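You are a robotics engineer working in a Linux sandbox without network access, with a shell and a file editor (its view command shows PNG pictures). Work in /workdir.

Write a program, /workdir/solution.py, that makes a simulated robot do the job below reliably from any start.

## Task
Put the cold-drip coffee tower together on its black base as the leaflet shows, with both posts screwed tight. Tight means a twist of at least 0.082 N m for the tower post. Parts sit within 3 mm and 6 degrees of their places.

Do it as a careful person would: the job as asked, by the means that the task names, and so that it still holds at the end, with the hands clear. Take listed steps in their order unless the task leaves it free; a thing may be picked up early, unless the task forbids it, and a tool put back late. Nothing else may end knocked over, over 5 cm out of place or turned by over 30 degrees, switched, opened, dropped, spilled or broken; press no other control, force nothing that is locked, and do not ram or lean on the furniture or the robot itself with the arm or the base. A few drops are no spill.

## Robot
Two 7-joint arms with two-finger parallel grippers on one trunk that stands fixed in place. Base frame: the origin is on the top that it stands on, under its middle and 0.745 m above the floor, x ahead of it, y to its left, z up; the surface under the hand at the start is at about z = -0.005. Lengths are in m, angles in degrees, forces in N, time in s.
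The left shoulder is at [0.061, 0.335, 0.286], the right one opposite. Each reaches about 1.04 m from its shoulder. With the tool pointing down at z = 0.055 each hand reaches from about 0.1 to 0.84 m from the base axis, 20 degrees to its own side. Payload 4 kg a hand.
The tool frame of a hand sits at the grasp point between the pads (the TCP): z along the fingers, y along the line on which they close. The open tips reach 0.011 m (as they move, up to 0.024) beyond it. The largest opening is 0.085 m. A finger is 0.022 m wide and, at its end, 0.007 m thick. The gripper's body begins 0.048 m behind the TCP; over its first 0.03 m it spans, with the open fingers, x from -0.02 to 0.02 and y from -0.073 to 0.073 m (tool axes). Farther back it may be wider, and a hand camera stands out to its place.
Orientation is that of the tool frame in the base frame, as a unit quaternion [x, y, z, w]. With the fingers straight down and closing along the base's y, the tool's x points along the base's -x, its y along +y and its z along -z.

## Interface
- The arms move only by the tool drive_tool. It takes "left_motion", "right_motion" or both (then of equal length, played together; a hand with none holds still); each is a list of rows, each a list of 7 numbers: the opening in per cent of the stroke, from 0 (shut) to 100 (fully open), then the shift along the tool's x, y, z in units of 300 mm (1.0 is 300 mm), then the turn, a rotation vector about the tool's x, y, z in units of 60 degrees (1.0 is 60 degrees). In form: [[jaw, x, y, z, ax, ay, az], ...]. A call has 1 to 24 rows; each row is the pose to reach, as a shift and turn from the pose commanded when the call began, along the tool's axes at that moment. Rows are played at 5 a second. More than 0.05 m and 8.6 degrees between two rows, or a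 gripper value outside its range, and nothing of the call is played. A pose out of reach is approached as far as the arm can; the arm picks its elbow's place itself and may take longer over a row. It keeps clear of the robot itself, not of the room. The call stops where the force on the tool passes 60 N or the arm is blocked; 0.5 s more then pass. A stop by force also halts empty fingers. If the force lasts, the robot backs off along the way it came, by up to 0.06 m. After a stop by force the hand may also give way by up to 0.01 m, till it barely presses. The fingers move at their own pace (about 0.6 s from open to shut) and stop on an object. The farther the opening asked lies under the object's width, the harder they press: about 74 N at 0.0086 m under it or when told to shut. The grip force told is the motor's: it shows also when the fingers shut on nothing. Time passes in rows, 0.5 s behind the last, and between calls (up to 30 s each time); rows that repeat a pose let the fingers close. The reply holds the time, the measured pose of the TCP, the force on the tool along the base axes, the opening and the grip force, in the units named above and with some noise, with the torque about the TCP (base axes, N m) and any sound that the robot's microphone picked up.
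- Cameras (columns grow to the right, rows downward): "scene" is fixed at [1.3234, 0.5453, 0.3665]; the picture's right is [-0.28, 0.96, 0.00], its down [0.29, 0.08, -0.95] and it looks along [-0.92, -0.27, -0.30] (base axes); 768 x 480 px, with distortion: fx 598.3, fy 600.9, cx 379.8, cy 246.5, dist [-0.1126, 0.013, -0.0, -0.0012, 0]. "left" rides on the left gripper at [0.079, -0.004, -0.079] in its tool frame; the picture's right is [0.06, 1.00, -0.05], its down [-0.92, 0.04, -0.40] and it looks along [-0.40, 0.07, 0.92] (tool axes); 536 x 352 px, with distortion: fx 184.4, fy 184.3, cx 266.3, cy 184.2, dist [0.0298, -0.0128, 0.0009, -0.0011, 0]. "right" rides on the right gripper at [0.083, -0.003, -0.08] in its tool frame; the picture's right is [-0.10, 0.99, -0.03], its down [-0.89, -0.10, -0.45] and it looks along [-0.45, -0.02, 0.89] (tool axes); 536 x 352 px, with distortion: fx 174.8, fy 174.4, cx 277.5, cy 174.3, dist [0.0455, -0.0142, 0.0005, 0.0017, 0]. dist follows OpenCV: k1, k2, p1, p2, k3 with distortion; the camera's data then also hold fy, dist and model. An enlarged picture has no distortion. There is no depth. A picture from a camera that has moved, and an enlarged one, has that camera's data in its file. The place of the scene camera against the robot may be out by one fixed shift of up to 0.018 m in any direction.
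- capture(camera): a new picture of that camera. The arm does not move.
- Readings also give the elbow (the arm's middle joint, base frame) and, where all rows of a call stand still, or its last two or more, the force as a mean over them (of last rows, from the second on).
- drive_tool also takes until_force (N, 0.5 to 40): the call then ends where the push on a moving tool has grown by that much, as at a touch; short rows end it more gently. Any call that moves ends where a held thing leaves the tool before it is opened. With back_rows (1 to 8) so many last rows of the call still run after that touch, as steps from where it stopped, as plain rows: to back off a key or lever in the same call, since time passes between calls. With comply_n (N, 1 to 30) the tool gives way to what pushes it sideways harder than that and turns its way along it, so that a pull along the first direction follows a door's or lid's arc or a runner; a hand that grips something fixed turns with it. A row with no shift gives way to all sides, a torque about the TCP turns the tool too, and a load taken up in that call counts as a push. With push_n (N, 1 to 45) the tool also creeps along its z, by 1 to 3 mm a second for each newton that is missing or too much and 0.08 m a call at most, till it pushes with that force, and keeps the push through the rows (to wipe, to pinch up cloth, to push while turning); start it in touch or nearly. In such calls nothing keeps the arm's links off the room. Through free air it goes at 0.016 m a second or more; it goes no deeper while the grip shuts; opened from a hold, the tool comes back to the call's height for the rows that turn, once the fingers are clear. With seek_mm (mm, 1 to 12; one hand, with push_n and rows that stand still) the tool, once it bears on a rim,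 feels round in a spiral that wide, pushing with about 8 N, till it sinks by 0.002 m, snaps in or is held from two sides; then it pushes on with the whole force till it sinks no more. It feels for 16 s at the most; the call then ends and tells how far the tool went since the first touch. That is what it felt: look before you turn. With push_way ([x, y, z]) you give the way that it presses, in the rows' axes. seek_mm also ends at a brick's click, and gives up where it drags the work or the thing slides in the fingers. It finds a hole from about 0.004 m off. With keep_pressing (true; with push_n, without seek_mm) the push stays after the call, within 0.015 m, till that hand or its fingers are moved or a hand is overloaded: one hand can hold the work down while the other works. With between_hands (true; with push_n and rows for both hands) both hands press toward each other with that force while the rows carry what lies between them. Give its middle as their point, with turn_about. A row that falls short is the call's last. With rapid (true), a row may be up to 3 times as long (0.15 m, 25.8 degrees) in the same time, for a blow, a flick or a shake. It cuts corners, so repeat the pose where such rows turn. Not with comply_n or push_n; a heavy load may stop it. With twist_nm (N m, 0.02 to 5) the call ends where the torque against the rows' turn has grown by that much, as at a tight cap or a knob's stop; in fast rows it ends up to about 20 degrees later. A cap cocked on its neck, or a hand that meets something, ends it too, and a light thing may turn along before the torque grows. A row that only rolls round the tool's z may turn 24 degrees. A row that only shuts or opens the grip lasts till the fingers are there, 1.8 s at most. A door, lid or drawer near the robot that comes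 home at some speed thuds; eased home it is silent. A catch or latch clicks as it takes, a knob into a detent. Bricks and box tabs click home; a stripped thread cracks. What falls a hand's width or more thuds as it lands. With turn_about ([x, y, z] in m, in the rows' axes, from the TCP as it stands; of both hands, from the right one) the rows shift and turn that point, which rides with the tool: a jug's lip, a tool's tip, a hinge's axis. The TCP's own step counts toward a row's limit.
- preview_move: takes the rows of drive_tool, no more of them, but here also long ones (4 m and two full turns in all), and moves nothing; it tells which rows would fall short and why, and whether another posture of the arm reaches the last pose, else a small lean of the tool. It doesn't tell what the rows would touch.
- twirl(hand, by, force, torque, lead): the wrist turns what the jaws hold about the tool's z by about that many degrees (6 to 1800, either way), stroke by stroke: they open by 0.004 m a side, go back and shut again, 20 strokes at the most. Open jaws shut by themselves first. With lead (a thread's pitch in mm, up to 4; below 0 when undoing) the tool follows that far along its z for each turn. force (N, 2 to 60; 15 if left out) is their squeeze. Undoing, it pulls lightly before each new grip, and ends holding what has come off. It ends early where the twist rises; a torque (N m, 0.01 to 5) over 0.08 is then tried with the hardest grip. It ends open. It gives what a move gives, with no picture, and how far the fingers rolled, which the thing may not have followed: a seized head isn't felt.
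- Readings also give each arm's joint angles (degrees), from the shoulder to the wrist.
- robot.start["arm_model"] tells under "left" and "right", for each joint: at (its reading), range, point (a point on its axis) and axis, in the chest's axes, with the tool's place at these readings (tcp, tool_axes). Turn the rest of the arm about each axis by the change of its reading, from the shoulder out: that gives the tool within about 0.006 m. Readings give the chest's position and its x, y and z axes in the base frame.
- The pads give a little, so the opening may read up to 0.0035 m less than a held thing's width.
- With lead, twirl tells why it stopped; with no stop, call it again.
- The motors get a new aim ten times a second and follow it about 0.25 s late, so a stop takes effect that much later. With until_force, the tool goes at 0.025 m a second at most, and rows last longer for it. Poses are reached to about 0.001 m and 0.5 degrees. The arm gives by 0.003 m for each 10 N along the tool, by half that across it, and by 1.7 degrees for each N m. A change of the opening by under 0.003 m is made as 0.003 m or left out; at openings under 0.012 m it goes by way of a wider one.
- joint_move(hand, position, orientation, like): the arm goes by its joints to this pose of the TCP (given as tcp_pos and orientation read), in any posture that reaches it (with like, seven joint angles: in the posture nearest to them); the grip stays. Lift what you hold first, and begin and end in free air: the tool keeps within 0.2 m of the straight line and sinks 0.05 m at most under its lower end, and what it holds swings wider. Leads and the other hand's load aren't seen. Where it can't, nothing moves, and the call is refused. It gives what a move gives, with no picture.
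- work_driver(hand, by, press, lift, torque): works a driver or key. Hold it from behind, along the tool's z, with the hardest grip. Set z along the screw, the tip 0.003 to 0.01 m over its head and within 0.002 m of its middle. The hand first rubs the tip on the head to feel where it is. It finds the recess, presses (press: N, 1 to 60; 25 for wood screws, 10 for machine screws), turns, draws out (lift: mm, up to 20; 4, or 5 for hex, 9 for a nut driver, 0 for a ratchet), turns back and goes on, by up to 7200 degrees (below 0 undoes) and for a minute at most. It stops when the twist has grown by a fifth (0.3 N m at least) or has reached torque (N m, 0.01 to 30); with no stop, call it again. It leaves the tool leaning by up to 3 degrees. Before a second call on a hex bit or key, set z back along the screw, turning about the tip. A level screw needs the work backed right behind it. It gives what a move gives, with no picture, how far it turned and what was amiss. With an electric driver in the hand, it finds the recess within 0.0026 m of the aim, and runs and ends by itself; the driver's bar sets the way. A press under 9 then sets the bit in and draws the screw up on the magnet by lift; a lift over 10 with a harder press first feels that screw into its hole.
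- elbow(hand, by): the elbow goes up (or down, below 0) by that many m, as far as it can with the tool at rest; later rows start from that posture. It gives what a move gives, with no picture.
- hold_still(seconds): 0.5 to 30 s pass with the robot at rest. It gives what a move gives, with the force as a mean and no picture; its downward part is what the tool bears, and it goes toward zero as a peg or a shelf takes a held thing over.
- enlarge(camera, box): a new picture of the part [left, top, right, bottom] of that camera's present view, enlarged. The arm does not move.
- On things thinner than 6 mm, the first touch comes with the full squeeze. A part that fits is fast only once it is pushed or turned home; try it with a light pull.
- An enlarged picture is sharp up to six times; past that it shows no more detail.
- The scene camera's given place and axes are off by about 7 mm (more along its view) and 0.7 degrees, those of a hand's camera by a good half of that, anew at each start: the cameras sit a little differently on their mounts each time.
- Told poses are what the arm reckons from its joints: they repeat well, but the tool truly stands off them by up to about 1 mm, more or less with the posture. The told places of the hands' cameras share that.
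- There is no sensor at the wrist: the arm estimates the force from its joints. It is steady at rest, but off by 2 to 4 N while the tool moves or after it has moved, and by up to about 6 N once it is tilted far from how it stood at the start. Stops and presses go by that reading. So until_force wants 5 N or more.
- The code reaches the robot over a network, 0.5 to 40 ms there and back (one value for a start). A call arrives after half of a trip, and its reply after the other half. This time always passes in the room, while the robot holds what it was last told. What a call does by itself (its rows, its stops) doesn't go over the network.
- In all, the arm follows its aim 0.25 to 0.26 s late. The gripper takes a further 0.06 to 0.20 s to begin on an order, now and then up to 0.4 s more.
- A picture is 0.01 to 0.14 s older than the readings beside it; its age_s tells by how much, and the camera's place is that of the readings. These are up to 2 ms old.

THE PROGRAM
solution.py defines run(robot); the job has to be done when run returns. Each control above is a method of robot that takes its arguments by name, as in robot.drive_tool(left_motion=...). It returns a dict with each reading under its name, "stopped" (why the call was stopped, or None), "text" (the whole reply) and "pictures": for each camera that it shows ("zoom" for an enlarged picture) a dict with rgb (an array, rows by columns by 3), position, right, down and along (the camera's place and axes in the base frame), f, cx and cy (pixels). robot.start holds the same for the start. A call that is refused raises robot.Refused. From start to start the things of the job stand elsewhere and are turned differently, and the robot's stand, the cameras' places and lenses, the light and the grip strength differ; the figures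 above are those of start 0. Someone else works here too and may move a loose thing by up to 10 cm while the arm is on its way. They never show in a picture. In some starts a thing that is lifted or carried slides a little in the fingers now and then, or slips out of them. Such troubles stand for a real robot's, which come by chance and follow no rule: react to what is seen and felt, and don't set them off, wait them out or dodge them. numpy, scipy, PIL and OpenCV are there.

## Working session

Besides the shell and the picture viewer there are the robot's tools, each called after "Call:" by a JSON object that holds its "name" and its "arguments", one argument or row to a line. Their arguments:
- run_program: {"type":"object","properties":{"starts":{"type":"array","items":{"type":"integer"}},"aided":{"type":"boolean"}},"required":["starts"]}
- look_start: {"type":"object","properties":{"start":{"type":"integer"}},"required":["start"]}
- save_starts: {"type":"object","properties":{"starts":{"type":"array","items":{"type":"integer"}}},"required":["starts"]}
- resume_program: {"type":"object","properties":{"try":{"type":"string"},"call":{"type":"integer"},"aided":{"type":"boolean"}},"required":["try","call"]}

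Start 0 reads:
t: 0.0
left_tcp_pos: [0.4574, 0.5178, 0.3697]
left_orientation: [0.0, 1.0, 0.0, -0.001]
left_wrist_force: [0.0, 0.0, 0.0]
left_moment: [0.0, 0.0, 0.0]
left_grip_width: 0.0851
left_grasp_force: 0.0
left_joint angles: [9.0, 21.7, 53.3, 75.5, -17.2, 91.2, -138.1]
left_elbow: [0.2193, 0.3132, 0.6748]
right_tcp_pos: [0.372, 0.0535, 0.2403]
right_orientation: [0.0, 1.0, 0.0, 0.0]
right_wrist_force: [0.0, 0.0, 0.0]
right_moment: [0.0, 0.0, 0.0]
right_grip_width: 0.0851
right_grasp_force: 0.0
right_joint angles: [49.6, 28.3, -1.9, 81.6, 0.9, 70.2, 128.5]
right_elbow: [0.1931, -0.1819, 0.657]
chest position: [0.0002, 0.0001, 0.2858]
chest axes: [[1.0, -0.0003, 0.0], [0.0003, 1.0, 0.0], [0.0, 0.0, 1.0]]
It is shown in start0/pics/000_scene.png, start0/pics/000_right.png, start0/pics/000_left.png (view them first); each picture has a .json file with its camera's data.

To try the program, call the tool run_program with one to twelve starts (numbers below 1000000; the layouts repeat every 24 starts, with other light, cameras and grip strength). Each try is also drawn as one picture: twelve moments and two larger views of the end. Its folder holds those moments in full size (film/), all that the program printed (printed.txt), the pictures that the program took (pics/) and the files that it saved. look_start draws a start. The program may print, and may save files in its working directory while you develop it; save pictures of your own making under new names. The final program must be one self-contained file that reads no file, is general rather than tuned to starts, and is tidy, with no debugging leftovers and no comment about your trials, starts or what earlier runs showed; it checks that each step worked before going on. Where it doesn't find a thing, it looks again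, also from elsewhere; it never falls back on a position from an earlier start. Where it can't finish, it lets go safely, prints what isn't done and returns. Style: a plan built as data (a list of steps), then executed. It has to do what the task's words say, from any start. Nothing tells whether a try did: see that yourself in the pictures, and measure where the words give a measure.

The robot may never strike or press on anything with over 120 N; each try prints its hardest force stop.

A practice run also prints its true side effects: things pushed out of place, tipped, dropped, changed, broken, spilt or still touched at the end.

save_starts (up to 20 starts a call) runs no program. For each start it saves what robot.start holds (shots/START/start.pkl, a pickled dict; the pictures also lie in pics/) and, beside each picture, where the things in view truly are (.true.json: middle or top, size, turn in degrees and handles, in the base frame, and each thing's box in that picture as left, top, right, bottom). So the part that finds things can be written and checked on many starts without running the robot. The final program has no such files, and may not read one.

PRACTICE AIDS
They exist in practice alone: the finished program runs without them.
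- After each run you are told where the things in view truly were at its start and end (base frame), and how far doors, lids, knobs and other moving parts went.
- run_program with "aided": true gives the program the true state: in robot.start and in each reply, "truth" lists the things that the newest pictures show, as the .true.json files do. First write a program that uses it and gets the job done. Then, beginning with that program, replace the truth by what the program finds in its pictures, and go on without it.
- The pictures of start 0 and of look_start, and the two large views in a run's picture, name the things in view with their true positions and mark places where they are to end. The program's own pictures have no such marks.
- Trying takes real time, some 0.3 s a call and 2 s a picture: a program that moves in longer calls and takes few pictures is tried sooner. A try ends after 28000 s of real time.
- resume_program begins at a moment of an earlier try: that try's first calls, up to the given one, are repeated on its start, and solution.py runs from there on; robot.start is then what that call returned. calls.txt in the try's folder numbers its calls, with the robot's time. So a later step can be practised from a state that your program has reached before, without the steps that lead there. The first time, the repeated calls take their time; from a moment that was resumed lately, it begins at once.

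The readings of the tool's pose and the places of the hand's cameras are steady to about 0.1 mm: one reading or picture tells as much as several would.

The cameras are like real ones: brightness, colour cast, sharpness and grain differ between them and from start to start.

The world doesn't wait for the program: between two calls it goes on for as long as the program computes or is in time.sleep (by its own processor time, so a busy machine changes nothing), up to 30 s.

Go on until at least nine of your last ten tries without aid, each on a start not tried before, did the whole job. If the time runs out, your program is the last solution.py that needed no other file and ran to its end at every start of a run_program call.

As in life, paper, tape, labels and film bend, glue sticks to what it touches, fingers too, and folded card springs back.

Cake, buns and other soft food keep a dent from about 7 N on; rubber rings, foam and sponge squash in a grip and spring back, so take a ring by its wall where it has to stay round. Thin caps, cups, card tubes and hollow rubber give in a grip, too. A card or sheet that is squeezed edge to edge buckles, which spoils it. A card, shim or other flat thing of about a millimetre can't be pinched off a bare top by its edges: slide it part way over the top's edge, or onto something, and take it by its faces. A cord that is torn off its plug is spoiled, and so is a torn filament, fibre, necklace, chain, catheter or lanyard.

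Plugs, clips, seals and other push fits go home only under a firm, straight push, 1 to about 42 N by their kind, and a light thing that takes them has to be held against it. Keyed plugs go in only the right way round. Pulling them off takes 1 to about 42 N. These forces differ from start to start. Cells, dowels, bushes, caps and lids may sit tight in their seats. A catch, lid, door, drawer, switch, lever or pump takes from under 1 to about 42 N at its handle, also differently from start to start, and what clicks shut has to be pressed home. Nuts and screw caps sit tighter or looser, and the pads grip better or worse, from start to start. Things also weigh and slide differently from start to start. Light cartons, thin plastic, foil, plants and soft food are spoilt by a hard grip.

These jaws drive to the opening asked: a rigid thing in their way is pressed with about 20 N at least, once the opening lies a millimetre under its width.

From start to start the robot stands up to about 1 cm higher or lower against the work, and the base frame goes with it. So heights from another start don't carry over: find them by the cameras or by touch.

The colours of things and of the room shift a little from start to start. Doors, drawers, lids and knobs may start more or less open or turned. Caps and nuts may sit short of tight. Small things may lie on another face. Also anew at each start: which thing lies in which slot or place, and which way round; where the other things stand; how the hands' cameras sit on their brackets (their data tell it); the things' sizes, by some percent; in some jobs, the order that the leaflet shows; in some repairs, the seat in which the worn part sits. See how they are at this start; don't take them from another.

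```bash
cd /workdir; ls -laR . | head -50; cat start0/pics/*.json; nproc; free -g; python3 -c "import cv2, scipy, numpy; print(cv2.__version__, scipy.__version__, numpy.__version__)"
```

```text
.:
total 16
drwxr-xr-x  4 agent agent 4096 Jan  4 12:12 .
drwxr-xr-x 22 root  root  4096 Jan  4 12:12 ..
drwxr-xr-x  2 agent agent 4096 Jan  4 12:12 pics
drwxr-xr-x  3 agent agent 4096 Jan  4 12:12 start0

./pics:
total 8
drwxr-xr-x 2 agent agent 4096 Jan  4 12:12 .
drwxr-xr-x 4 agent agent 4096 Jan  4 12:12 ..

./start0:
total 12
drwxr-xr-x 3 agent agent 4096 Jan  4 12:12 .
drwxr-xr-x 4 agent agent 4096 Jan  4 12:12 ..
drwxr-xr-x 2 agent agent 4096 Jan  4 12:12 pics

./start0/pics:
total 1068
drwxr-xr-x 2 agent agent   4096 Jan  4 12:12 .
drwxr-xr-x 3 agent agent   4096 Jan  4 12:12 ..
-rw-r--r-- 1 agent agent    277 Jan  1  1970 000_left.json
-rw-r--r-- 1 agent agent 275207 Jan  1  1970 000_left.png
-rw-r--r-- 1 agent agent    275 Jan  1  1970 000_right.json
-rw-r--r-- 1 agent agent 275204 Jan  1  1970 000_right.png
-rw-r--r-- 1 agent agent    274 Jan  1  1970 000_scene.json
-rw-r--r-- 1 agent agent 515579 Jan  1  1970 000_scene.png
{"position": [0.3797, 0.5141, 0.4493], "right": [-0.0598, 0.9971, 0.0459], "down": [0.9164, 0.0366, 0.3985], "along": [0.3956, 0.0658, -0.9161], "f": 184.4, "cx": 266.3, "cy": 184.2, "fy": 184.3, "dist": [0.0298, -0.0128, 0.0009, -0.0011, 0], "model": "radial", "age_s": 0.047}{"position": [0.2879, 0.0512, 0.3196], "right": [0.0996, 0.9947, 0.0255], "down": [0.8879, -0.1004, 0.4488], "along": [0.449, -0.022, -0.8932], "f": 174.8, "cx": 277.5, "cy": 174.3, "fy": 174.4, "dist": [0.0455, -0.0142, 0.0005, 0.0017, 0], "model": "radial", "age_s": 0.026}{"position": [1.3234, 0.5453, 0.3665], "right": [-0.2804, 0.9599, 0.0], "down": [0.2853, 0.0834, -0.9548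], "along": [-0.9165, -0.2678, -0.2972], "f": 598.3, "cx": 379.8, "cy": 246.5, "fy": 600.9, "dist": [-0.1126, 0.013, -0.0, -0.0012, 0], "model": "radial", "age_s": 0.035}2
               total        used        free      shared  buff/cache   available
Mem:               3           0           3           0           0           3
Swap:              0           0           0
4.12.0 1.16.1 2.3.5
```

View /workdir/start0/pics/000_scene.png

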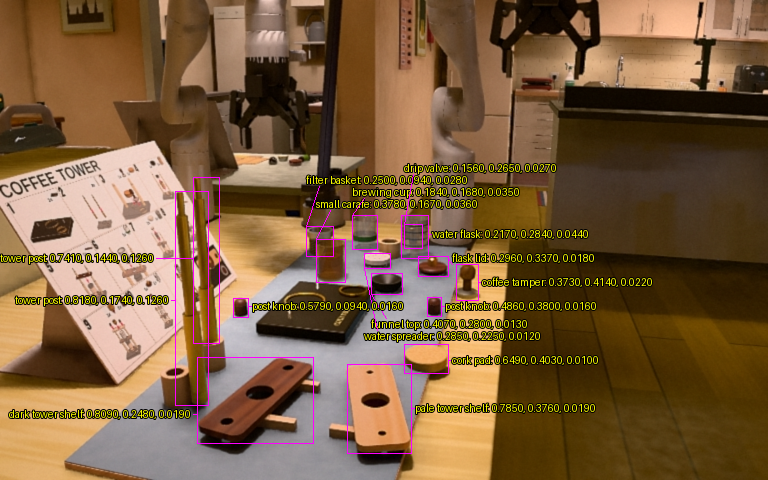

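View /workdir/start0/pics/000_right.png

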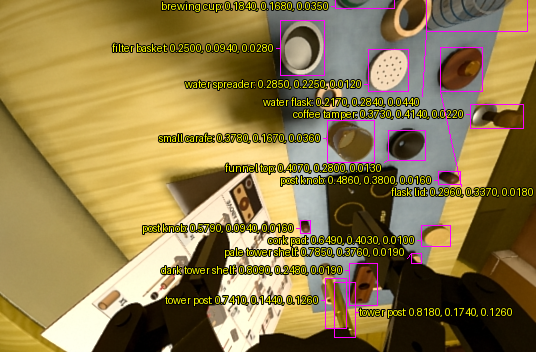

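View /workdir/start0/pics/000_left.png

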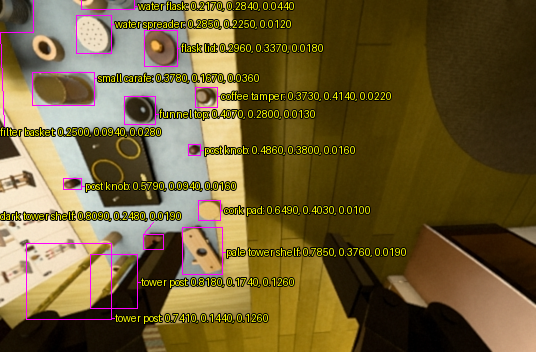

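Call:
{"name": "save_starts", "arguments": {
  "starts": [0,1,2,3,4,5,6,7,8,9,10,11]
}}

```text
shots/0: start.pkl, pics/000_scene.true.json, pics/000_right.true.json, pics/000_left.true.json
shots/1: start.pkl, pics/000_scene.true.json, pics/000_right.true.json, pics/000_left.true.json
shots/2: start.pkl, pics/000_scene.true.json, pics/000_right.true.json, pics/000_left.true.json
shots/3: start.pkl, pics/000_scene.true.json, pics/000_right.true.json, pics/000_left.true.json
start 4: the simulator could not run this start; take another
shots/5: start.pkl, pics/000_scene.true.json, pics/000_right.true.json, pics/000_left.true.json
shots/6: start.pkl, pics/000_scene.true.json, pics/000_right.true.json, pics/000_left.true.json
shots/7: start.pkl, pics/000_scene.true.json, pics/000_right.true.json, pics/000_left.true.json
shots/8: start.pkl, pics/000_scene.true.json, pics/000_right.true.json, pics/000_left.true.json
shots/9: start.pkl, pics/000_scene.true.json, pics/000_right.true.json, pics/000_left.true.json
shots/10: start.pkl, pics/000_scene.true.json, pics/000_right.true.json, pics/000_left.true.json
shots/11: start.pkl, pics/000_scene.true.json, pics/000_right.true.json, pics/000_left.true.json
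```

```bash
cd /workdir; ls -la shots/0 shots/0/pics; cat shots/0/pics/000_scene.true.json; python3 -c "
import pickle
d=pickle.load(open('shots/0/start.pkl','rb'))
for k,v in d.items():
    if k=='pictures':
        for c,p in v.items(): print(c,{a:(b if a!='rgb' else b.shape) for a,b in p.items()})
    else: print(k,v)
"
```

```text
shots/0:
total 2204
drwxr-xr-x  3 agent agent    4096 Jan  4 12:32 .
drwxr-xr-x 13 agent agent    4096 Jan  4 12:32 ..
drwxr-xr-x  2 agent agent    4096 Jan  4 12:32 pics
-rw-r--r--  1 agent agent 2242944 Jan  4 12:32 start.pkl

shots/0/pics:
total 1048
drwxr-xr-x 2 agent agent   4096 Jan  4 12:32 .
drwxr-xr-x 3 agent agent   4096 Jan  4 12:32 ..
-rw-r--r-- 1 agent agent    277 Jan  1  1970 000_left.json
-rw-r--r-- 1 agent agent 260197 Jan  1  1970 000_left.png
-rw-r--r-- 1 agent agent   2719 Jan  1  1970 000_left.true.json
-rw-r--r-- 1 agent agent    275 Jan  1  1970 000_right.json
-rw-r--r-- 1 agent agent 260272 Jan  1  1970 000_right.png
-rw-r--r-- 1 agent agent   2758 Jan  1  1970 000_right.true.json
-rw-r--r-- 1 agent agent    274 Jan  1  1970 000_scene.json
-rw-r--r-- 1 agent agent 512911 Jan  1  1970 000_scene.png
-rw-r--r-- 1 agent agent   2796 Jan  1  1970 000_scene.true.json
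{"time_s": 0.0, "things": [{"name": "cork pad", "centre": [0.649, 0.403, 0.01], "size": [0.055, 0.055, 0.013], "yaw": -132.0, "tilt": 0, "foot_top_z": [0.003, 0.017], "box": [404, 344, 448, 373]}, {"name": "coffee tamper", "centre": [0.373, 0.414, 0.022], "size": [0.038, 0.038, 0.054], "yaw": -161.0, "tilt": 0, "foot_top_z": [-0.005, 0.048], "box": [456, 264, 478, 300]}, {"name": "small carafe", "centre": [0.378, 0.167, 0.036], "size": [0.052, 0.052, 0.065], "yaw": -121.0, "tilt": 0, "foot_top_z": [0.003, 0.068], "box": [316, 239, 345, 282]}, {"name": "funnel top", "centre": [0.407, 0.28, 0.013], "size": [0.054, 0.054, 0.019], "yaw": -80.0, "tilt": 0, "foot_top_z": [0.003, 0.022], "box": [371, 273, 402, 294]}, {"name": "dark tower shelf", "centre": [0.809, 0.248, 0.019], "size": [0.165, 0.054, 0.008], "yaw": -5.0, "tilt": 0, "foot_top_z": [0.015, 0.022], "box": [197, 357, 313, 443]}, {"name": "pale tower shelf", "centre": [0.785, 0.376, 0.019], "size": [0.165, 0.054, 0.008], "yaw": -157.0, "tilt": 0, "foot_top_z": [0.015, 0.022], "box": [347, 364, 411, 453]}, {"name": "brewing cup", "centre": [0.184, 0.168, 0.035], "size": [0.053, 0.053, 0.063], "yaw": -118.0, "tilt": 0, "foot_top_z": [0.003, 0.066], "box": [352, 215, 377, 249]}, {"name": "filter basket", "centre": [0.25, 0.094, 0.028], "size": [0.054, 0.054, 0.05], "yaw": 122.0, "tilt": 0, "foot_top_z": [0.003, 0.053], "box": [306, 226, 333, 256]}, {"name": "water spreader", "centre": [0.285, 0.225, 0.012], "size": [0.052, 0.052, 0.017], "yaw": -88.0, "tilt": 0, "foot_top_z": [0.003, 0.021], "box": [364, 253, 390, 268]}, {"name": "post knob", "centre": [0.579, 0.094, 0.016], "size": [0.021, 0.021, 0.026], "yaw": -93.0, "tilt": 0, "foot_top_z": [0.003, 0.029], "box": [233, 298, 248, 317]}, {"name": "post knob", "centre":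 [0.486, 0.38, 0.016], "size": [0.021, 0.021, 0.026], "yaw": 176.0, "tilt": 0, "foot_top_z": [0.003, 0.029], "box": [427, 297, 441, 316]}, {"name": "drip valve", "centre": [0.156, 0.265, 0.027], "size": [0.04, 0.04, 0.048], "yaw": 161.0, "tilt": 0, "foot_top_z": [0.003, 0.051], "box": [404, 224, 422, 248]}, {"name": "water flask", "centre": [0.217, 0.284, 0.044], "size": [0.054, 0.054, 0.081], "yaw": 120.0, "tilt": 0, "foot_top_z": [0.003, 0.085], "box": [401, 215, 428, 258]}, {"name": "flask lid", "centre": [0.296, 0.337, 0.018], "size": [0.055, 0.055, 0.03], "yaw": 117.0, "tilt": 0, "foot_top_z": [0.003, 0.033], "box": [418, 256, 448, 276]}, {"name": "tower post", "centre": [0.741, 0.144, 0.126], "size": [0.019, 0.019, 0.245], "yaw": 135.0, "tilt": 0, "foot_top_z": [0.003, 0.248], "box": [193, 177, 219, 343]}, {"name": "tower post", "centre": [0.818, 0.174, 0.126], "size": [0.019, 0.019, 0.245], "yaw": 29.0, "tilt": 0, "foot_top_z": [0.003, 0.248], "box": [175, 191, 208, 405]}]}stopped None
text t: 0.0
left_tcp_pos: [0.4574, 0.5178, 0.3697]
left_orientation: [0.0, 1.0, 0.0, -0.001]
left_wrist_force: [0.0, 0.0, 0.0]
left_moment: [0.0, 0.0, 0.0]
left_grip_width: 0.0851
left_grasp_force: 0.0
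left_joint angles: [9.0, 21.7, 53.3, 75.5, -17.2, 91.2, -138.1]
left_elbow: [0.2193, 0.3132, 0.6748]
right_tcp_pos: [0.372, 0.0535, 0.2403]
right_orientation: [0.0, 1.0, 0.0, 0.0]
right_wrist_force: [0.0, 0.0, 0.0]
right_moment: [0.0, 0.0, 0.0]
right_grip_width: 0.0851
right_grasp_force: 0.0
right_joint angles: [49.6, 28.3, -1.9, 81.6, 0.9, 70.2, 128.5]
right_elbow: [0.1931, -0.1819, 0.657]
chest position: [0.0002, 0.0001, 0.2858]
chest axes: [[1.0, -0.0003, 0.0], [0.0003, 1.0, 0.0], [0.0, 0.0, 1.0]]
t 0.0
left_tcp_pos [0.4574, 0.5178, 0.3697]
left_orientation [0.0, 1.0, 0.0, -0.001]
left_wrist_force [0.0, 0.0, 0.0]
left_moment [0.0, 0.0, 0.0]
left_grip_width 0.0851
left_grasp_force 0.0
left_joint angles [9.0, 21.7, 53.3, 75.5, -17.2, 91.2, -138.1]
left_elbow [0.2193, 0.3132, 0.6748]
right_tcp_pos [0.372, 0.0535, 0.2403]
right_orientation [0.0, 1.0, 0.0, 0.0]
right_wrist_force [0.0, 0.0, 0.0]
right_moment [0.0, 0.0, 0.0]
right_grip_width 0.0851
right_grasp_force 0.0
right_joint angles [49.6, 28.3, -1.9, 81.6, 0.9, 70.2, 128.5]
right_elbow [0.1931, -0.1819, 0.657]
chest position [0.0002, 0.0001, 0.2858]
chest axes [[1.0, -0.0003, 0.0], [0.0003, 1.0, 0.0], [0.0, 0.0, 1.0]]
scene {'position': array([1.3234, 0.5453, 0.3665]), 'right': array([-0.2804,  0.9599,  0.    ]), 'down': array([ 0.2853,  0.0834, -0.9548]), 'along': array([-0.9165, -0.2678, -0.2972]), 'f': 598.3, 'cx': 379.8, 'cy': 246.5, 'fy': 600.9, 'dist': array([-0.1126,  0.013 , -0.    , -0.0012,  0.    ]), 'model': 'radial', 'age_s': 0.035, 'rgb': (480, 768, 3)}
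right {'position': array([0.2879, 0.0512, 0.3196]), 'right': array([0.0996, 0.9947, 0.0255]), 'down': array([ 0.8879, -0.1004,  0.4488]), 'along': array([ 0.449 , -0.022 , -0.8932]), 'f': 174.8, 'cx': 277.5, 'cy': 174.3, 'fy': 174.4, 'dist': array([ 0.0455, -0.0142,  0.0005,  0.0017,  0.    ]), 'model': 'radial', 'age_s': 0.026, 'rgb': (352, 536, 3)}
left {'position': array([0.3797, 0.5141, 0.4493]), 'right': array([-0.0598,  0.9971,  0.0459]), 'down': array([0.9164, 0.0366, 0.3985]), 'along': array([ 0.3956,  0.0658, -0.9161]), 'f': 184.4, 'cx': 266.3, 'cy': 184.2, 'fy': 184.3, 'dist': array([ 0.0298, -0.0128,  0.0009, -0.0011,  0.    ]), 'model': 'radial', 'age_s': 0.047, 'rgb': (352, 536, 3)}
arm_model {'left': {'at': [9.01, 21.65, 53.3, 75.46, -17.2, 91.2, -138.08], 'range': [[-175.0, 175.0], [-126.0, 126.0], [-175.0, 175.0], [2.0, 145.0], [-175.0, 175.0], [-117.0, 117.0], [-175.0, 175.0]], 'point': [[0.06, 0.33, -0.1283], [0.0608, 0.3353, 0.0], [0.1385, 0.3294, 0.1956], [0.2193, 0.3128, 0.3892], [0.3785, 0.4474, 0.3915], [0.4574, 0.518, 0.3936], [0.4574, 0.5178, 0.2261]], 'axis': [[0.0, 0.0, -1.0], [0.1567, 0.9877, 0.0], [0.3645, -0.0578, 0.9294], [-0.6423, 0.707, 0.2959], [0.7441, 0.6677, 0.0199], [-0.6679, 0.7443, 0.0003], [-0.0011, -0.0006, -1.0]], 'slides': [False, False, False, False, False, False, False], 'tcp': [0.4572, 0.5177, 0.0841], 'tool_axes': [[-1.0, 0.0004, 0.0011], [0.0004, 1.0, -0.0006], [-0.0011, -0.0006, -1.0]]}, 'right': {'at': [49.58, 28.25, -1.85, 81.61, 0.93, 70.18, 128.5], 'range': [[-175.0, 175.0], [-126.0, 126.0], [-175.0, 175.0], [2.0, 145.0], [-175.0, 175.0], [-117.0, 117.0], [-175.0, 175.0]], 'point': [[0.06, -0.33, -0.1283], [0.0641, -0.3335, 0.0], [0.1335, -0.2618, 0.1854], [0.1931, -0.182, 0.3708], [0.3101, -0.0245, 0.3001], [0.3719,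 0.0536, 0.2641], [0.3717, 0.0537, 0.0967]], 'axis': [[0.0, 0.0, 1.0], [-0.7614, 0.6483, 0.0], [-0.3069, -0.3604, -0.8809], [-0.7794, 0.6263, 0.0153], [-0.5851, -0.7364, 0.3396], [-0.7829, 0.6221, 0.0001], [0.0004, 0.0003, 1.0]], 'slides': [False, False, False, False, False, False, False], 'tcp': [0.3717, 0.0536, -0.0454], 'tool_axes': [[-1.0, -0.0006, 0.0004], [-0.0006, 1.0, -0.0003], [-0.0004, -0.0003, -1.0]]}}
```

Call:
{"name": "save_starts", "arguments": {
  "starts": [12,13,14,15,16,17,18,19,20,21,22,23,28]
}}

```text
shots/12: start.pkl, pics/000_scene.true.json, pics/000_right.true.json, pics/000_left.true.json
shots/13: start.pkl, pics/000_scene.true.json, pics/000_right.true.json, pics/000_left.true.json
shots/14: start.pkl, pics/000_scene.true.json, pics/000_right.true.json, pics/000_left.true.json
shots/15: start.pkl, pics/000_scene.true.json, pics/000_right.true.json, pics/000_left.true.json
shots/16: start.pkl, pics/000_scene.true.json, pics/000_right.true.json, pics/000_left.true.json
shots/17: start.pkl, pics/000_scene.true.json, pics/000_right.true.json, pics/000_left.true.json
shots/18: start.pkl, pics/000_scene.true.json, pics/000_right.true.json, pics/000_left.true.json
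shots/19: start.pkl, pics/000_scene.true.json, pics/000_right.true.json, pics/000_left.true.json
shots/20: start.pkl, pics/000_scene.true.json, pics/000_right.true.json, pics/000_left.true.json
shots/21: start.pkl, pics/000_scene.true.json, pics/000_right.true.json, pics/000_left.true.json
shots/22: start.pkl, pics/000_scene.true.json, pics/000_right.true.json, pics/000_left.true.json
shots/23: start.pkl, pics/000_scene.true.json, pics/000_right.true.json, pics/000_left.true.json
start 28: the simulator could not run this start; take another
```

```bash
cd /workdir; mkdir -p tmp; cat > tmp/mont.py <<'E'
import cv2, numpy as np, sys, glob
def mont(files,cols,out,scale=1,labels=None):
    ims=[cv2.imread(f) if isinstance(f,str) else f for f in files]
    ims=[cv2.resize(i,None,fx=scale,fy=scale,interpolation=cv2.INTER_AREA if scale<1 else cv2.INTER_CUBIC) for i in ims]
    H=max(i.shape[0] for i in ims);W=max(i.shape[1] for i in ims)
    rows=(len(ims)+cols-1)//cols
    o=np.zeros((rows*H,cols*W,3),np.uint8)
    for k,i in enumerate(ims):
        i=i.copy()
        l=labels[k] if labels else (files[k] if isinstance(files[k],str) else '')
        cv2.putText(i,str(l)[-40:],(3,12),0,0.4,(0,255,0),1)
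        o[k//cols*H:k//cols*H+i.shape[0],k%cols*W:k%cols*W+i.shape[1]]=i
    cv2.imwrite(out,o)
if __name__=='__main__':
    mont(sys.argv[4:],int(sys.argv[2]),sys.argv[1],float(sys.argv[3]))
E
python3 tmp/mont.py tmp/a.png 3 0.85 shots/{0,1,2,3,5,6,7,8,9}/pics/000_scene.png
python3 tmp/mont.py tmp/b.png 4 0.65 shots/{10,11,12,13,14,15,16,17,18,19,20,21,22,23}/pics/000_scene.png
```

```text
(no output)
```

View /workdir/tmp/a.png

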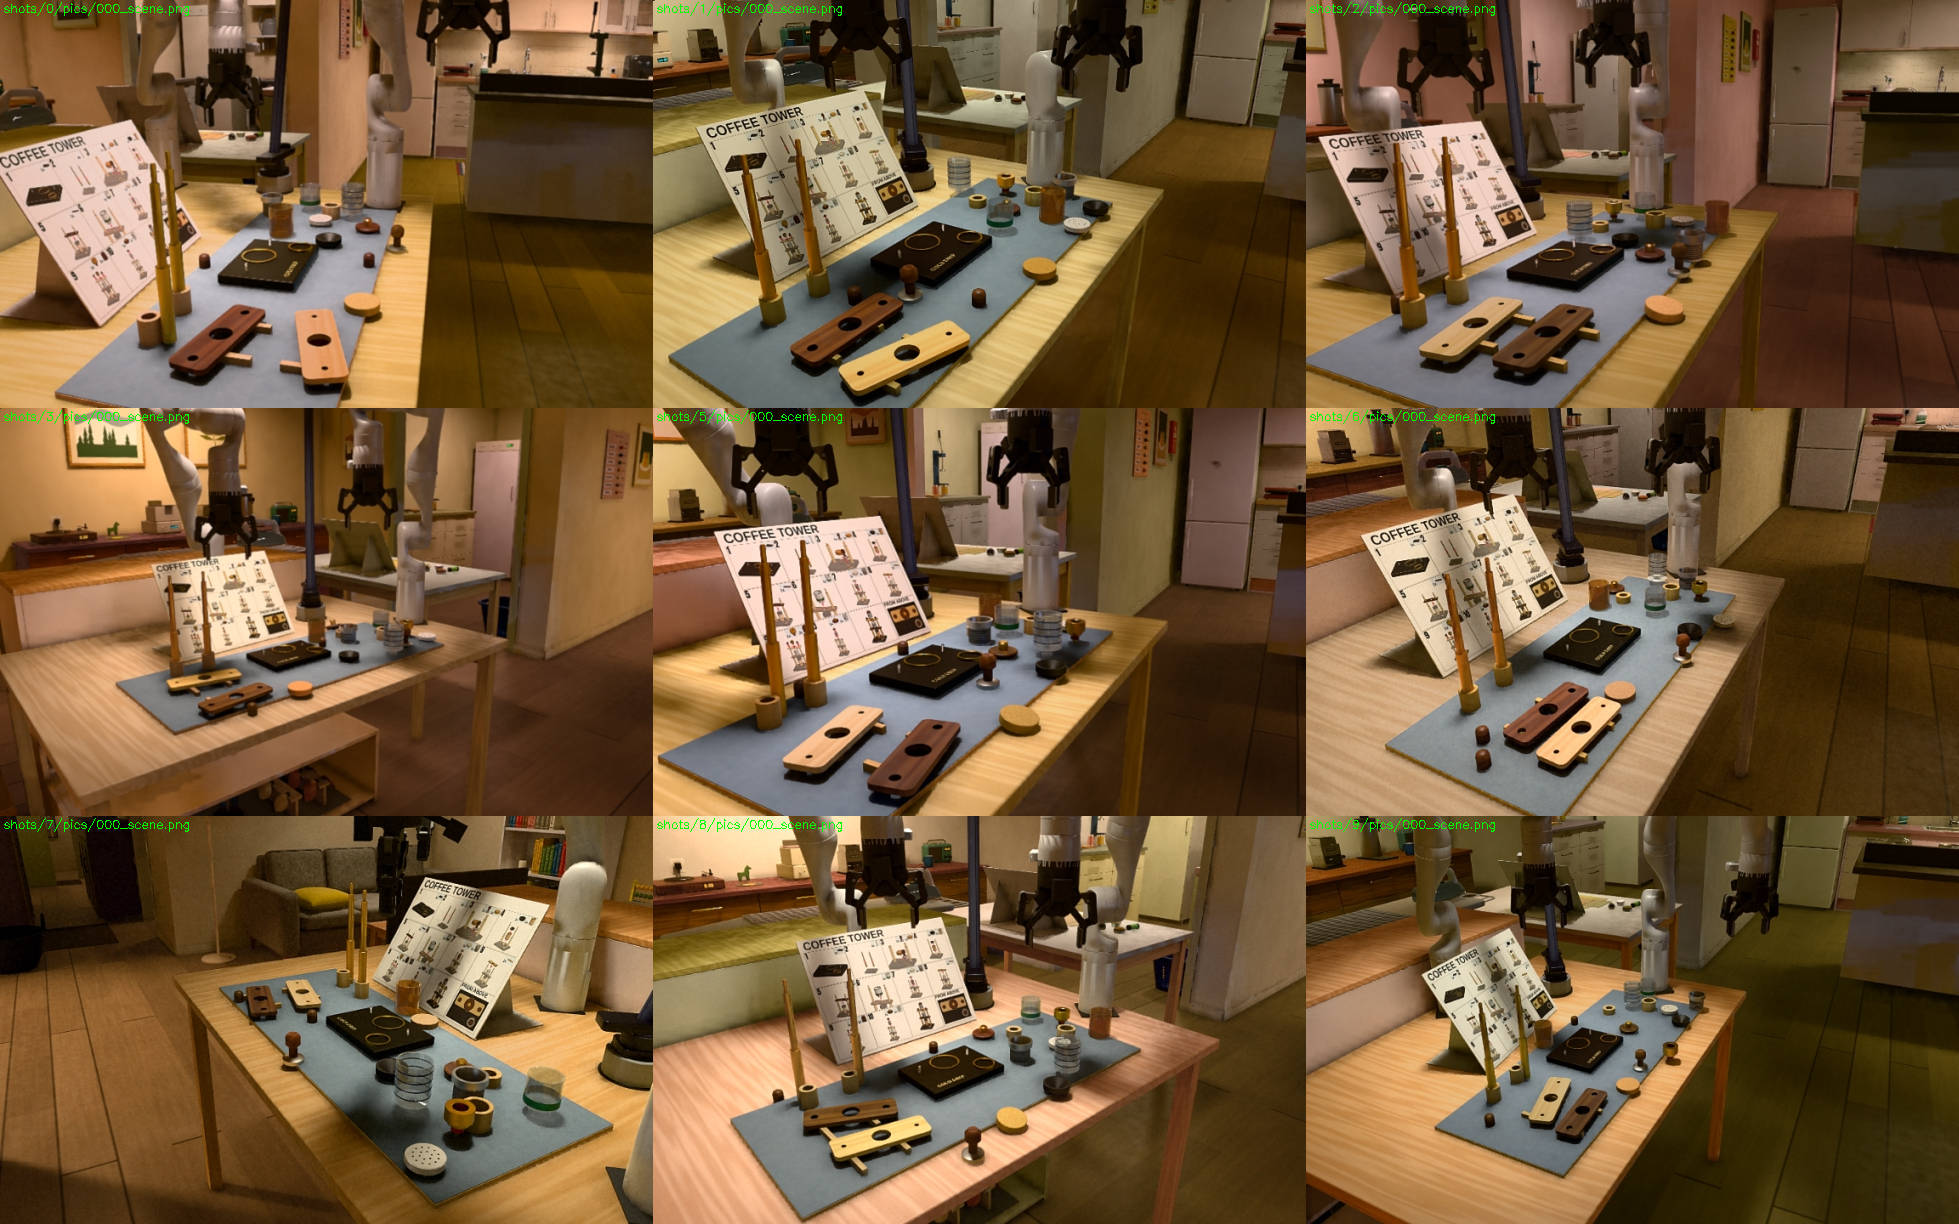

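View /workdir/tmp/b.png

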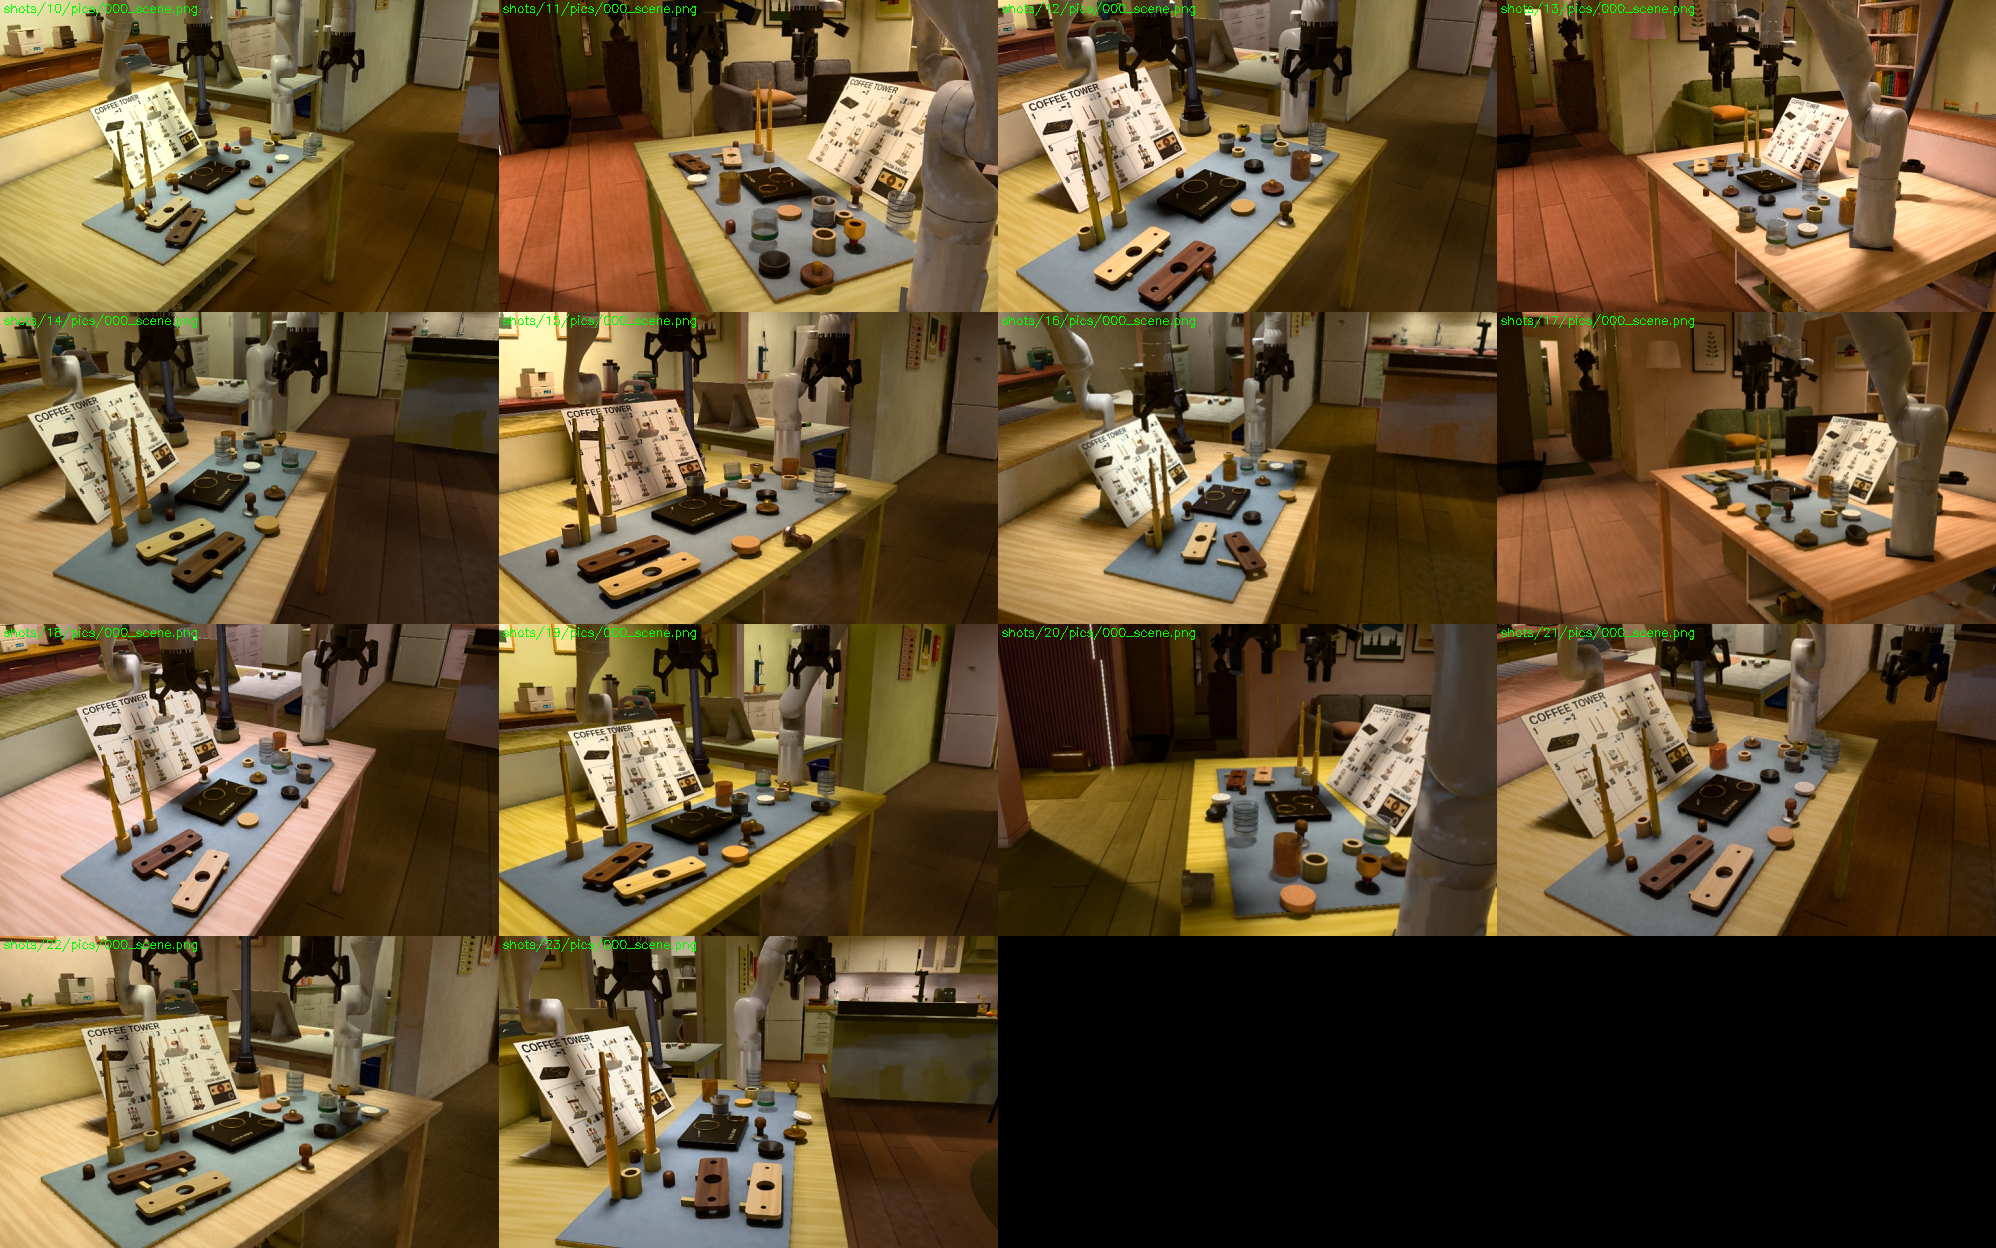

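```bash
cd /workdir; cat > tmp/tab.py <<'E'
import json,glob,pickle,collections,numpy as np
T=collections.defaultdict(list)
for s in range(24):
    try: fs=glob.glob(f'shots/{s}/pics/*.true.json'); assert fs
    except: continue
    seen={}
    for f in fs:
        for t in json.load(open(f))['things']:
            seen[(t['name'],tuple(t.get('centre',t.get('top',[]))))]=t
    for k,t in seen.items(): T[t['name']].append((s,t))
    d=pickle.load(open(f'shots/{s}/start.pkl','rb'))
    print(s,len(seen),d['left_tcp_pos'],d['right_tcp_pos'],d['pictures']['scene']['position'],d['pictures']['scene']['f'],d['pictures']['left']['f'],d['pictures']['right']['f'])
for n,l in T.items():
    c=np.array([t['centre'] for s,t in l]); z=np.array([t['size'] for s,t in l])
    print(n,len(l),'x',c[:,0].min(),c[:,0].max(),'y',c[:,1].min(),c[:,1].max(),'size',z.min(0),z.max(0),'tilt',[(s,t['tilt']) for s,t in l if t['tilt']>0])
E
python3 tmp/tab.py
cat > solution.py <<'E'
def run(robot):
    for b in ([75,120,335,330],[75,125,205,205],[180,125,310,205],[90,185,220,265],[195,175,325,255],[110,245,240,325],[205,220,335,300]):
        r=robot.enlarge(camera="scene",box=b)
        print(r["text"], r["pictures"]["zoom"]["rgb"].shape)
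    for b in ([245,260,400,350],[355,205,455,305],[420,220,530,340],[100,150,220,390],[140,340,380,470]):
        r=robot.enlarge(camera="scene",box=b)
        print(r["pictures"]["zoom"]["rgb"].shape)
E
```

```text
0 16 [0.4574, 0.5178, 0.3697] [0.372, 0.0535, 0.2403] [1.3234 0.5453 0.3665] 598.3 184.4 174.8
1 16 [0.4795, 0.2557, 0.3172] [0.4466, -0.1091, 0.3292] [ 1.2678 -0.1144  0.4439] 599.9 192.8 170.2
2 16 [0.368, 0.0774, 0.3314] [0.3954, -0.2346, 0.2929] [ 1.2806 -0.3913  0.3199] 610.4 187.9 183.6
3 16 [0.4388, 0.1374, 0.3483] [0.5051, -0.201, 0.288] [ 1.7124 -0.0185  0.4509] 604.4 231.8 168.3
5 16 [0.4487, 0.0989, 0.2959] [0.4563, -0.2951, 0.2933] [ 1.3125 -0.3274  0.3417] 635.2 192.5 173.5
6 16 [0.4377, 0.1416, 0.3166] [0.4266, -0.1736, 0.3073] [ 1.2611 -0.2483  0.4785] 548.7 194.2 186.9
7 16 [0.4334, 0.1552, 0.312] [0.4061, -0.2153, 0.3486] [0.3551 0.8924 0.4409] 598.4 168.0 163.2
8 16 [0.4365, 0.1449, 0.2826] [0.4296, -0.164, 0.3218] [ 1.3651 -0.013   0.5032] 604.4 173.0 185.4
9 16 [0.4677, 0.4439, 0.3074] [0.3724, -0.0575, 0.3341] [ 1.5724 -0.1655  0.6693] 586.6 194.9 203.1
10 16 [0.4455, 0.4408, 0.3172] [0.3764, 0.0066, 0.344] [1.6401 0.0114 0.5977] 616.5 210.8 189.4
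11 16 [0.4462, 0.3108, 0.3119] [0.3737, -0.0444, 0.2927] [0.1514 0.8504 0.3799] 596.7 217.3 156.5
12 16 [0.4767, 0.2617, 0.2572] [0.4539, -0.0722, 0.2832] [1.2922 0.0032 0.4932] 612.2 175.9 252.7
13 16 [0.4455, 0.3122, 0.3676] [0.3757, -0.0021, 0.315] [0.1721 1.2835 0.4602] 616.5 204.3 215.0
14 16 [0.5026, 0.2066, 0.2608] [0.4434, -0.1208, 0.2934] [ 1.2293 -0.2718  0.4316] 549.4 168.7 198.6
15 16 [0.4439, 0.3141, 0.282] [0.3717, -0.0553, 0.3373] [ 1.3879 -0.0869  0.3579] 619.7 213.7 199.8
16 16 [0.4309, 0.1603, 0.3552] [0.4819, -0.2506, 0.3055] [ 1.468  -0.5964  0.5849] 592.5 214.8 199.4
17 16 [0.4352, 0.326, 0.3192] [0.4475, -0.1041, 0.293] [0.1425 1.2685 0.3759] 610.4 212.4 185.6
18 16 [0.4732, 0.2671, 0.3243] [0.4429, -0.1227, 0.2562] [ 1.2819 -0.053   0.5123] 532.1 177.0 170.8
19 16 [0.3723, 0.2704, 0.3589] [0.453, -0.0789, 0.3485] [ 1.3697 -0.1775  0.3802] 597.7 205.5 222.2
20 16 [0.4053, 0.2171, 0.3571] [0.4372, -0.1429, 0.3336] [0.0471 0.7646 0.3483] 560.1 224.1 199.6
21 16 [0.5172, 0.4066, 0.2814] [0.3743, -0.0345, 0.2941] [ 1.2157 -0.0915  0.5067] 593.9 179.9 203.9
22 16 [0.4291, 0.1654, 0.3181] [0.4329, -0.155, 0.3625] [1.3532 0.0176 0.3808] 622.7 218.8 178.3
23 16 [0.4779, 0.259, 0.341] [0.4303, -0.1628, 0.301] [ 1.1833 -0.3356  0.3386] 537.0 197.0 216.3
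cork pad 23 x 0.261 0.682 y -0.123 0.403 size [0.054 0.054 0.013] [0.058 0.058 0.014] tilt [(2, 11), (5, 12), (8, 12), (10, 12), (17, 14)]
coffee tamper 23 x 0.227 0.698 y -0.201 0.414 size [0.037 0.037 0.052] [0.04  0.04  0.056] tilt [(15, 98)]
small carafe 23 x 0.119 0.509 y -0.185 0.314 size [0.05  0.05  0.063] [0.054 0.054 0.068] tilt [(22, 13)]
funnel top 23 x 0.184 0.611 y -0.044 0.366 size [0.052 0.052 0.019] [0.056 0.056 0.02 ] tilt [(17, 20), (20, 17)]
dark tower shelf 23 x 0.598 0.809 y -0.241 0.248 size [0.159 0.052 0.007] [0.172 0.056 0.008] tilt []
pale tower shelf 23 x 0.623 0.785 y -0.266 0.376 size [0.159 0.052 0.007] [0.172 0.056 0.008] tilt []
brewing cup 23 x 0.146 0.414 y 0.043 0.433 size [0.051 0.051 0.061] [0.055 0.055 0.066] tilt [(15, 7)]
filter basket 23 x 0.181 0.596 y -0.009 0.405 size [0.052 0.052 0.048] [0.056 0.056 0.052] tilt [(17, 16), (20, 84)]
water spreader 23 x 0.206 0.639 y 0.016 0.402 size [0.05  0.05  0.017] [0.054 0.054 0.018] tilt [(6, 1), (18, 21), (23, 16)]
post knob 46 x 0.272 0.809 y -0.385 0.38 size [0.02  0.02  0.025] [0.022 0.022 0.027] tilt []
drip valve 23 x 0.105 0.528 y 0.106 0.394 size [0.039 0.039 0.046] [0.042 0.042 0.05 ] tilt [(19, 90)]
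water flask 23 x 0.108 0.455 y 0.026 0.384 size [0.052 0.052 0.079] [0.057 0.057 0.085] tilt []
flask lid 23 x 0.101 0.563 y 0.016 0.373 size [0.054 0.054 0.029] [0.058 0.058 0.031] tilt [(3, 17)]
tower post 46 x 0.456 0.818 y -0.352 0.174 size [0.018 0.018 0.237] [0.02  0.02  0.256] tilt []
```

Call:
{"name": "run_program", "arguments": {
  "starts": [5],
  "aided": true
}}

```text
start 5: the program ran to its end; ended at 0 s after 12 calls; force stops 0; side effects: none; picture: runs/003_start5/film.png
truly, at the start (base frame, m): cork pad middle [0.671, -0.019, 0.007], turned 110.0 degrees; coffee tamper middle [0.531, -0.01, 0.031], turned 4.0 degrees; small carafe middle [0.169, 0.143, 0.037], turned 150.0 degrees; funnel top middle [0.524, 0.111, 0.013], turned 120.0 degrees; dark tower shelf middle [0.734, -0.182, 0.019], turned -38.0 degrees; pale tower shelf middle [0.653, -0.266, 0.019], turned 143.0 degrees; brewing cup middle [0.274, 0.138, 0.036], turned 41.0 degrees; filter basket middle [0.303, 0.064, 0.029], turned -164.0 degrees; water spreader middle [0.295, 0.282, 0.012], turned 108.0 degrees; post knob middle [0.463, -0.301, 0.017], turned 118.0 degrees; post knob middle [0.317, -0.1, 0.017], turned 82.0 degrees; drip valve middle [0.382, 0.243, 0.028], turned -101.0 degrees; water flask middle [0.427, 0.155, 0.045], turned 134.0 degrees; flask lid middle [0.402, 0.073, 0.019], turned -6.0 degrees; tower post middle [0.502, -0.28, 0.128], turned -35.0 degrees; tower post middle [0.53, -0.334, 0.128], turned 154.0 degrees
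truly, at the end (base frame, m): cork pad middle [0.671, -0.019, 0.007], turned 110.0 degrees; coffee tamper middle [0.531, -0.01, 0.031], turned 4.0 degrees; small carafe middle [0.169, 0.143, 0.037], turned 150.0 degrees; funnel top middle [0.524, 0.111, 0.013], turned 120.0 degrees; dark tower shelf middle [0.734, -0.182, 0.019], turned -38.0 degrees; pale tower shelf middle [0.653, -0.266, 0.019], turned 143.0 degrees; brewing cup middle [0.274, 0.138, 0.036], turned 41.0 degrees; filter basket middle [0.303, 0.064, 0.029], turned -164.0 degrees; water spreader middle [0.295, 0.282, 0.012], turned 108.0 degrees; post knob middle [0.463, -0.301, 0.017], turned 118.0 degrees; post knob middle [0.317, -0.1, 0.017], turned 82.0 degrees; drip valve middle [0.382, 0.243, 0.028], turned -101.0 degrees; water flask middle [0.427, 0.155, 0.045], turned 134.0 degrees; flask lid middle [0.402, 0.073, 0.019], turned -6.0 degrees; tower post middle [0.502, -0.28, 0.128], turned -35.0 degrees; tower post middle [0.53, -0.334, 0.128], turned 154.0 degrees
2.21 times; it has an f, cx and cy of its own (480, 768, 3)
5.58 times; it has an f, cx and cy of its own (480, 768, 3)
5.77 times; it has an f, cx and cy of its own (480, 768, 3)
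5.64 times; it has an f, cx and cy of its own (480, 768, 3)
5.81 times; it has an f, cx and cy of its own (480, 768, 3)
5.69 times; it has an f, cx and cy of its own (480, 768, 3)
5.84 times; it has an f, cx and cy of its own (480, 768, 3)
(480, 768, 3)
(480, 768, 3)
(480, 768, 3)
(480, 768, 3)
(480, 768, 3)
```

```bash
cd /workdir; ls -R runs/003_start5; cat runs/003_start5/calls.txt; cd runs/003_start5/pics; python3 /workdir/tmp/mont.py /workdir/tmp/a.png 2 1.2 $(ls *zoom*.png | sed -n 2,7p);  python3 /workdir/tmp/mont.py /workdir/tmp/b.png 2 1.2 $(ls *zoom*.png | sed -n '1p;8,12p'); cat $(ls *zoom*.json | head -1)
```

```text
runs/003_start5:
calls.txt
film
film.png
pics
printed.txt
solution.py

runs/003_start5/film:
00_0s.png
01_0s.png
02_0s.png
03_0s.png
04_0s.png
05_0s.png
06_0s.png
07_0s.png
08_0s.png
09_0s.png
10_0s.png
11_0s.png

runs/003_start5/pics:
000_left.json
000_left.png
000_right.json
000_right.png
000_scene.json
000_scene.png
001_zoom.json
001_zoom.png
002_zoom.json
002_zoom.png
003_zoom.json
003_zoom.png
004_zoom.json
004_zoom.png
005_zoom.json
005_zoom.png
006_zoom.json
006_zoom.png
007_zoom.json
007_zoom.png
008_zoom.json
008_zoom.png
009_zoom.json
009_zoom.png
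010_zoom.json
010_zoom.png
011_zoom.json
011_zoom.png
012_zoom.json
012_zoom.png
1 0.0 s enlarge
2 0.1 s enlarge
3 0.1 s enlarge
4 0.1 s enlarge
5 0.1 s enlarge
6 0.1 s enlarge
7 0.1 s enlarge
8 0.1 s enlarge
9 0.2 s enlarge
10 0.2 s enlarge
11 0.2 s enlarge
12 0.2 s enlarge
{"position": [1.3125, -0.3274, 0.3417], "right": [0.3704, 0.9289, 0.0], "down": [0.2326, -0.0928, -0.9681], "along": [-0.8993, 0.3586, -0.2504], "f": 1405.3, "cx": 806.1, "cy": 299.3, "age_s": 0.121}
```

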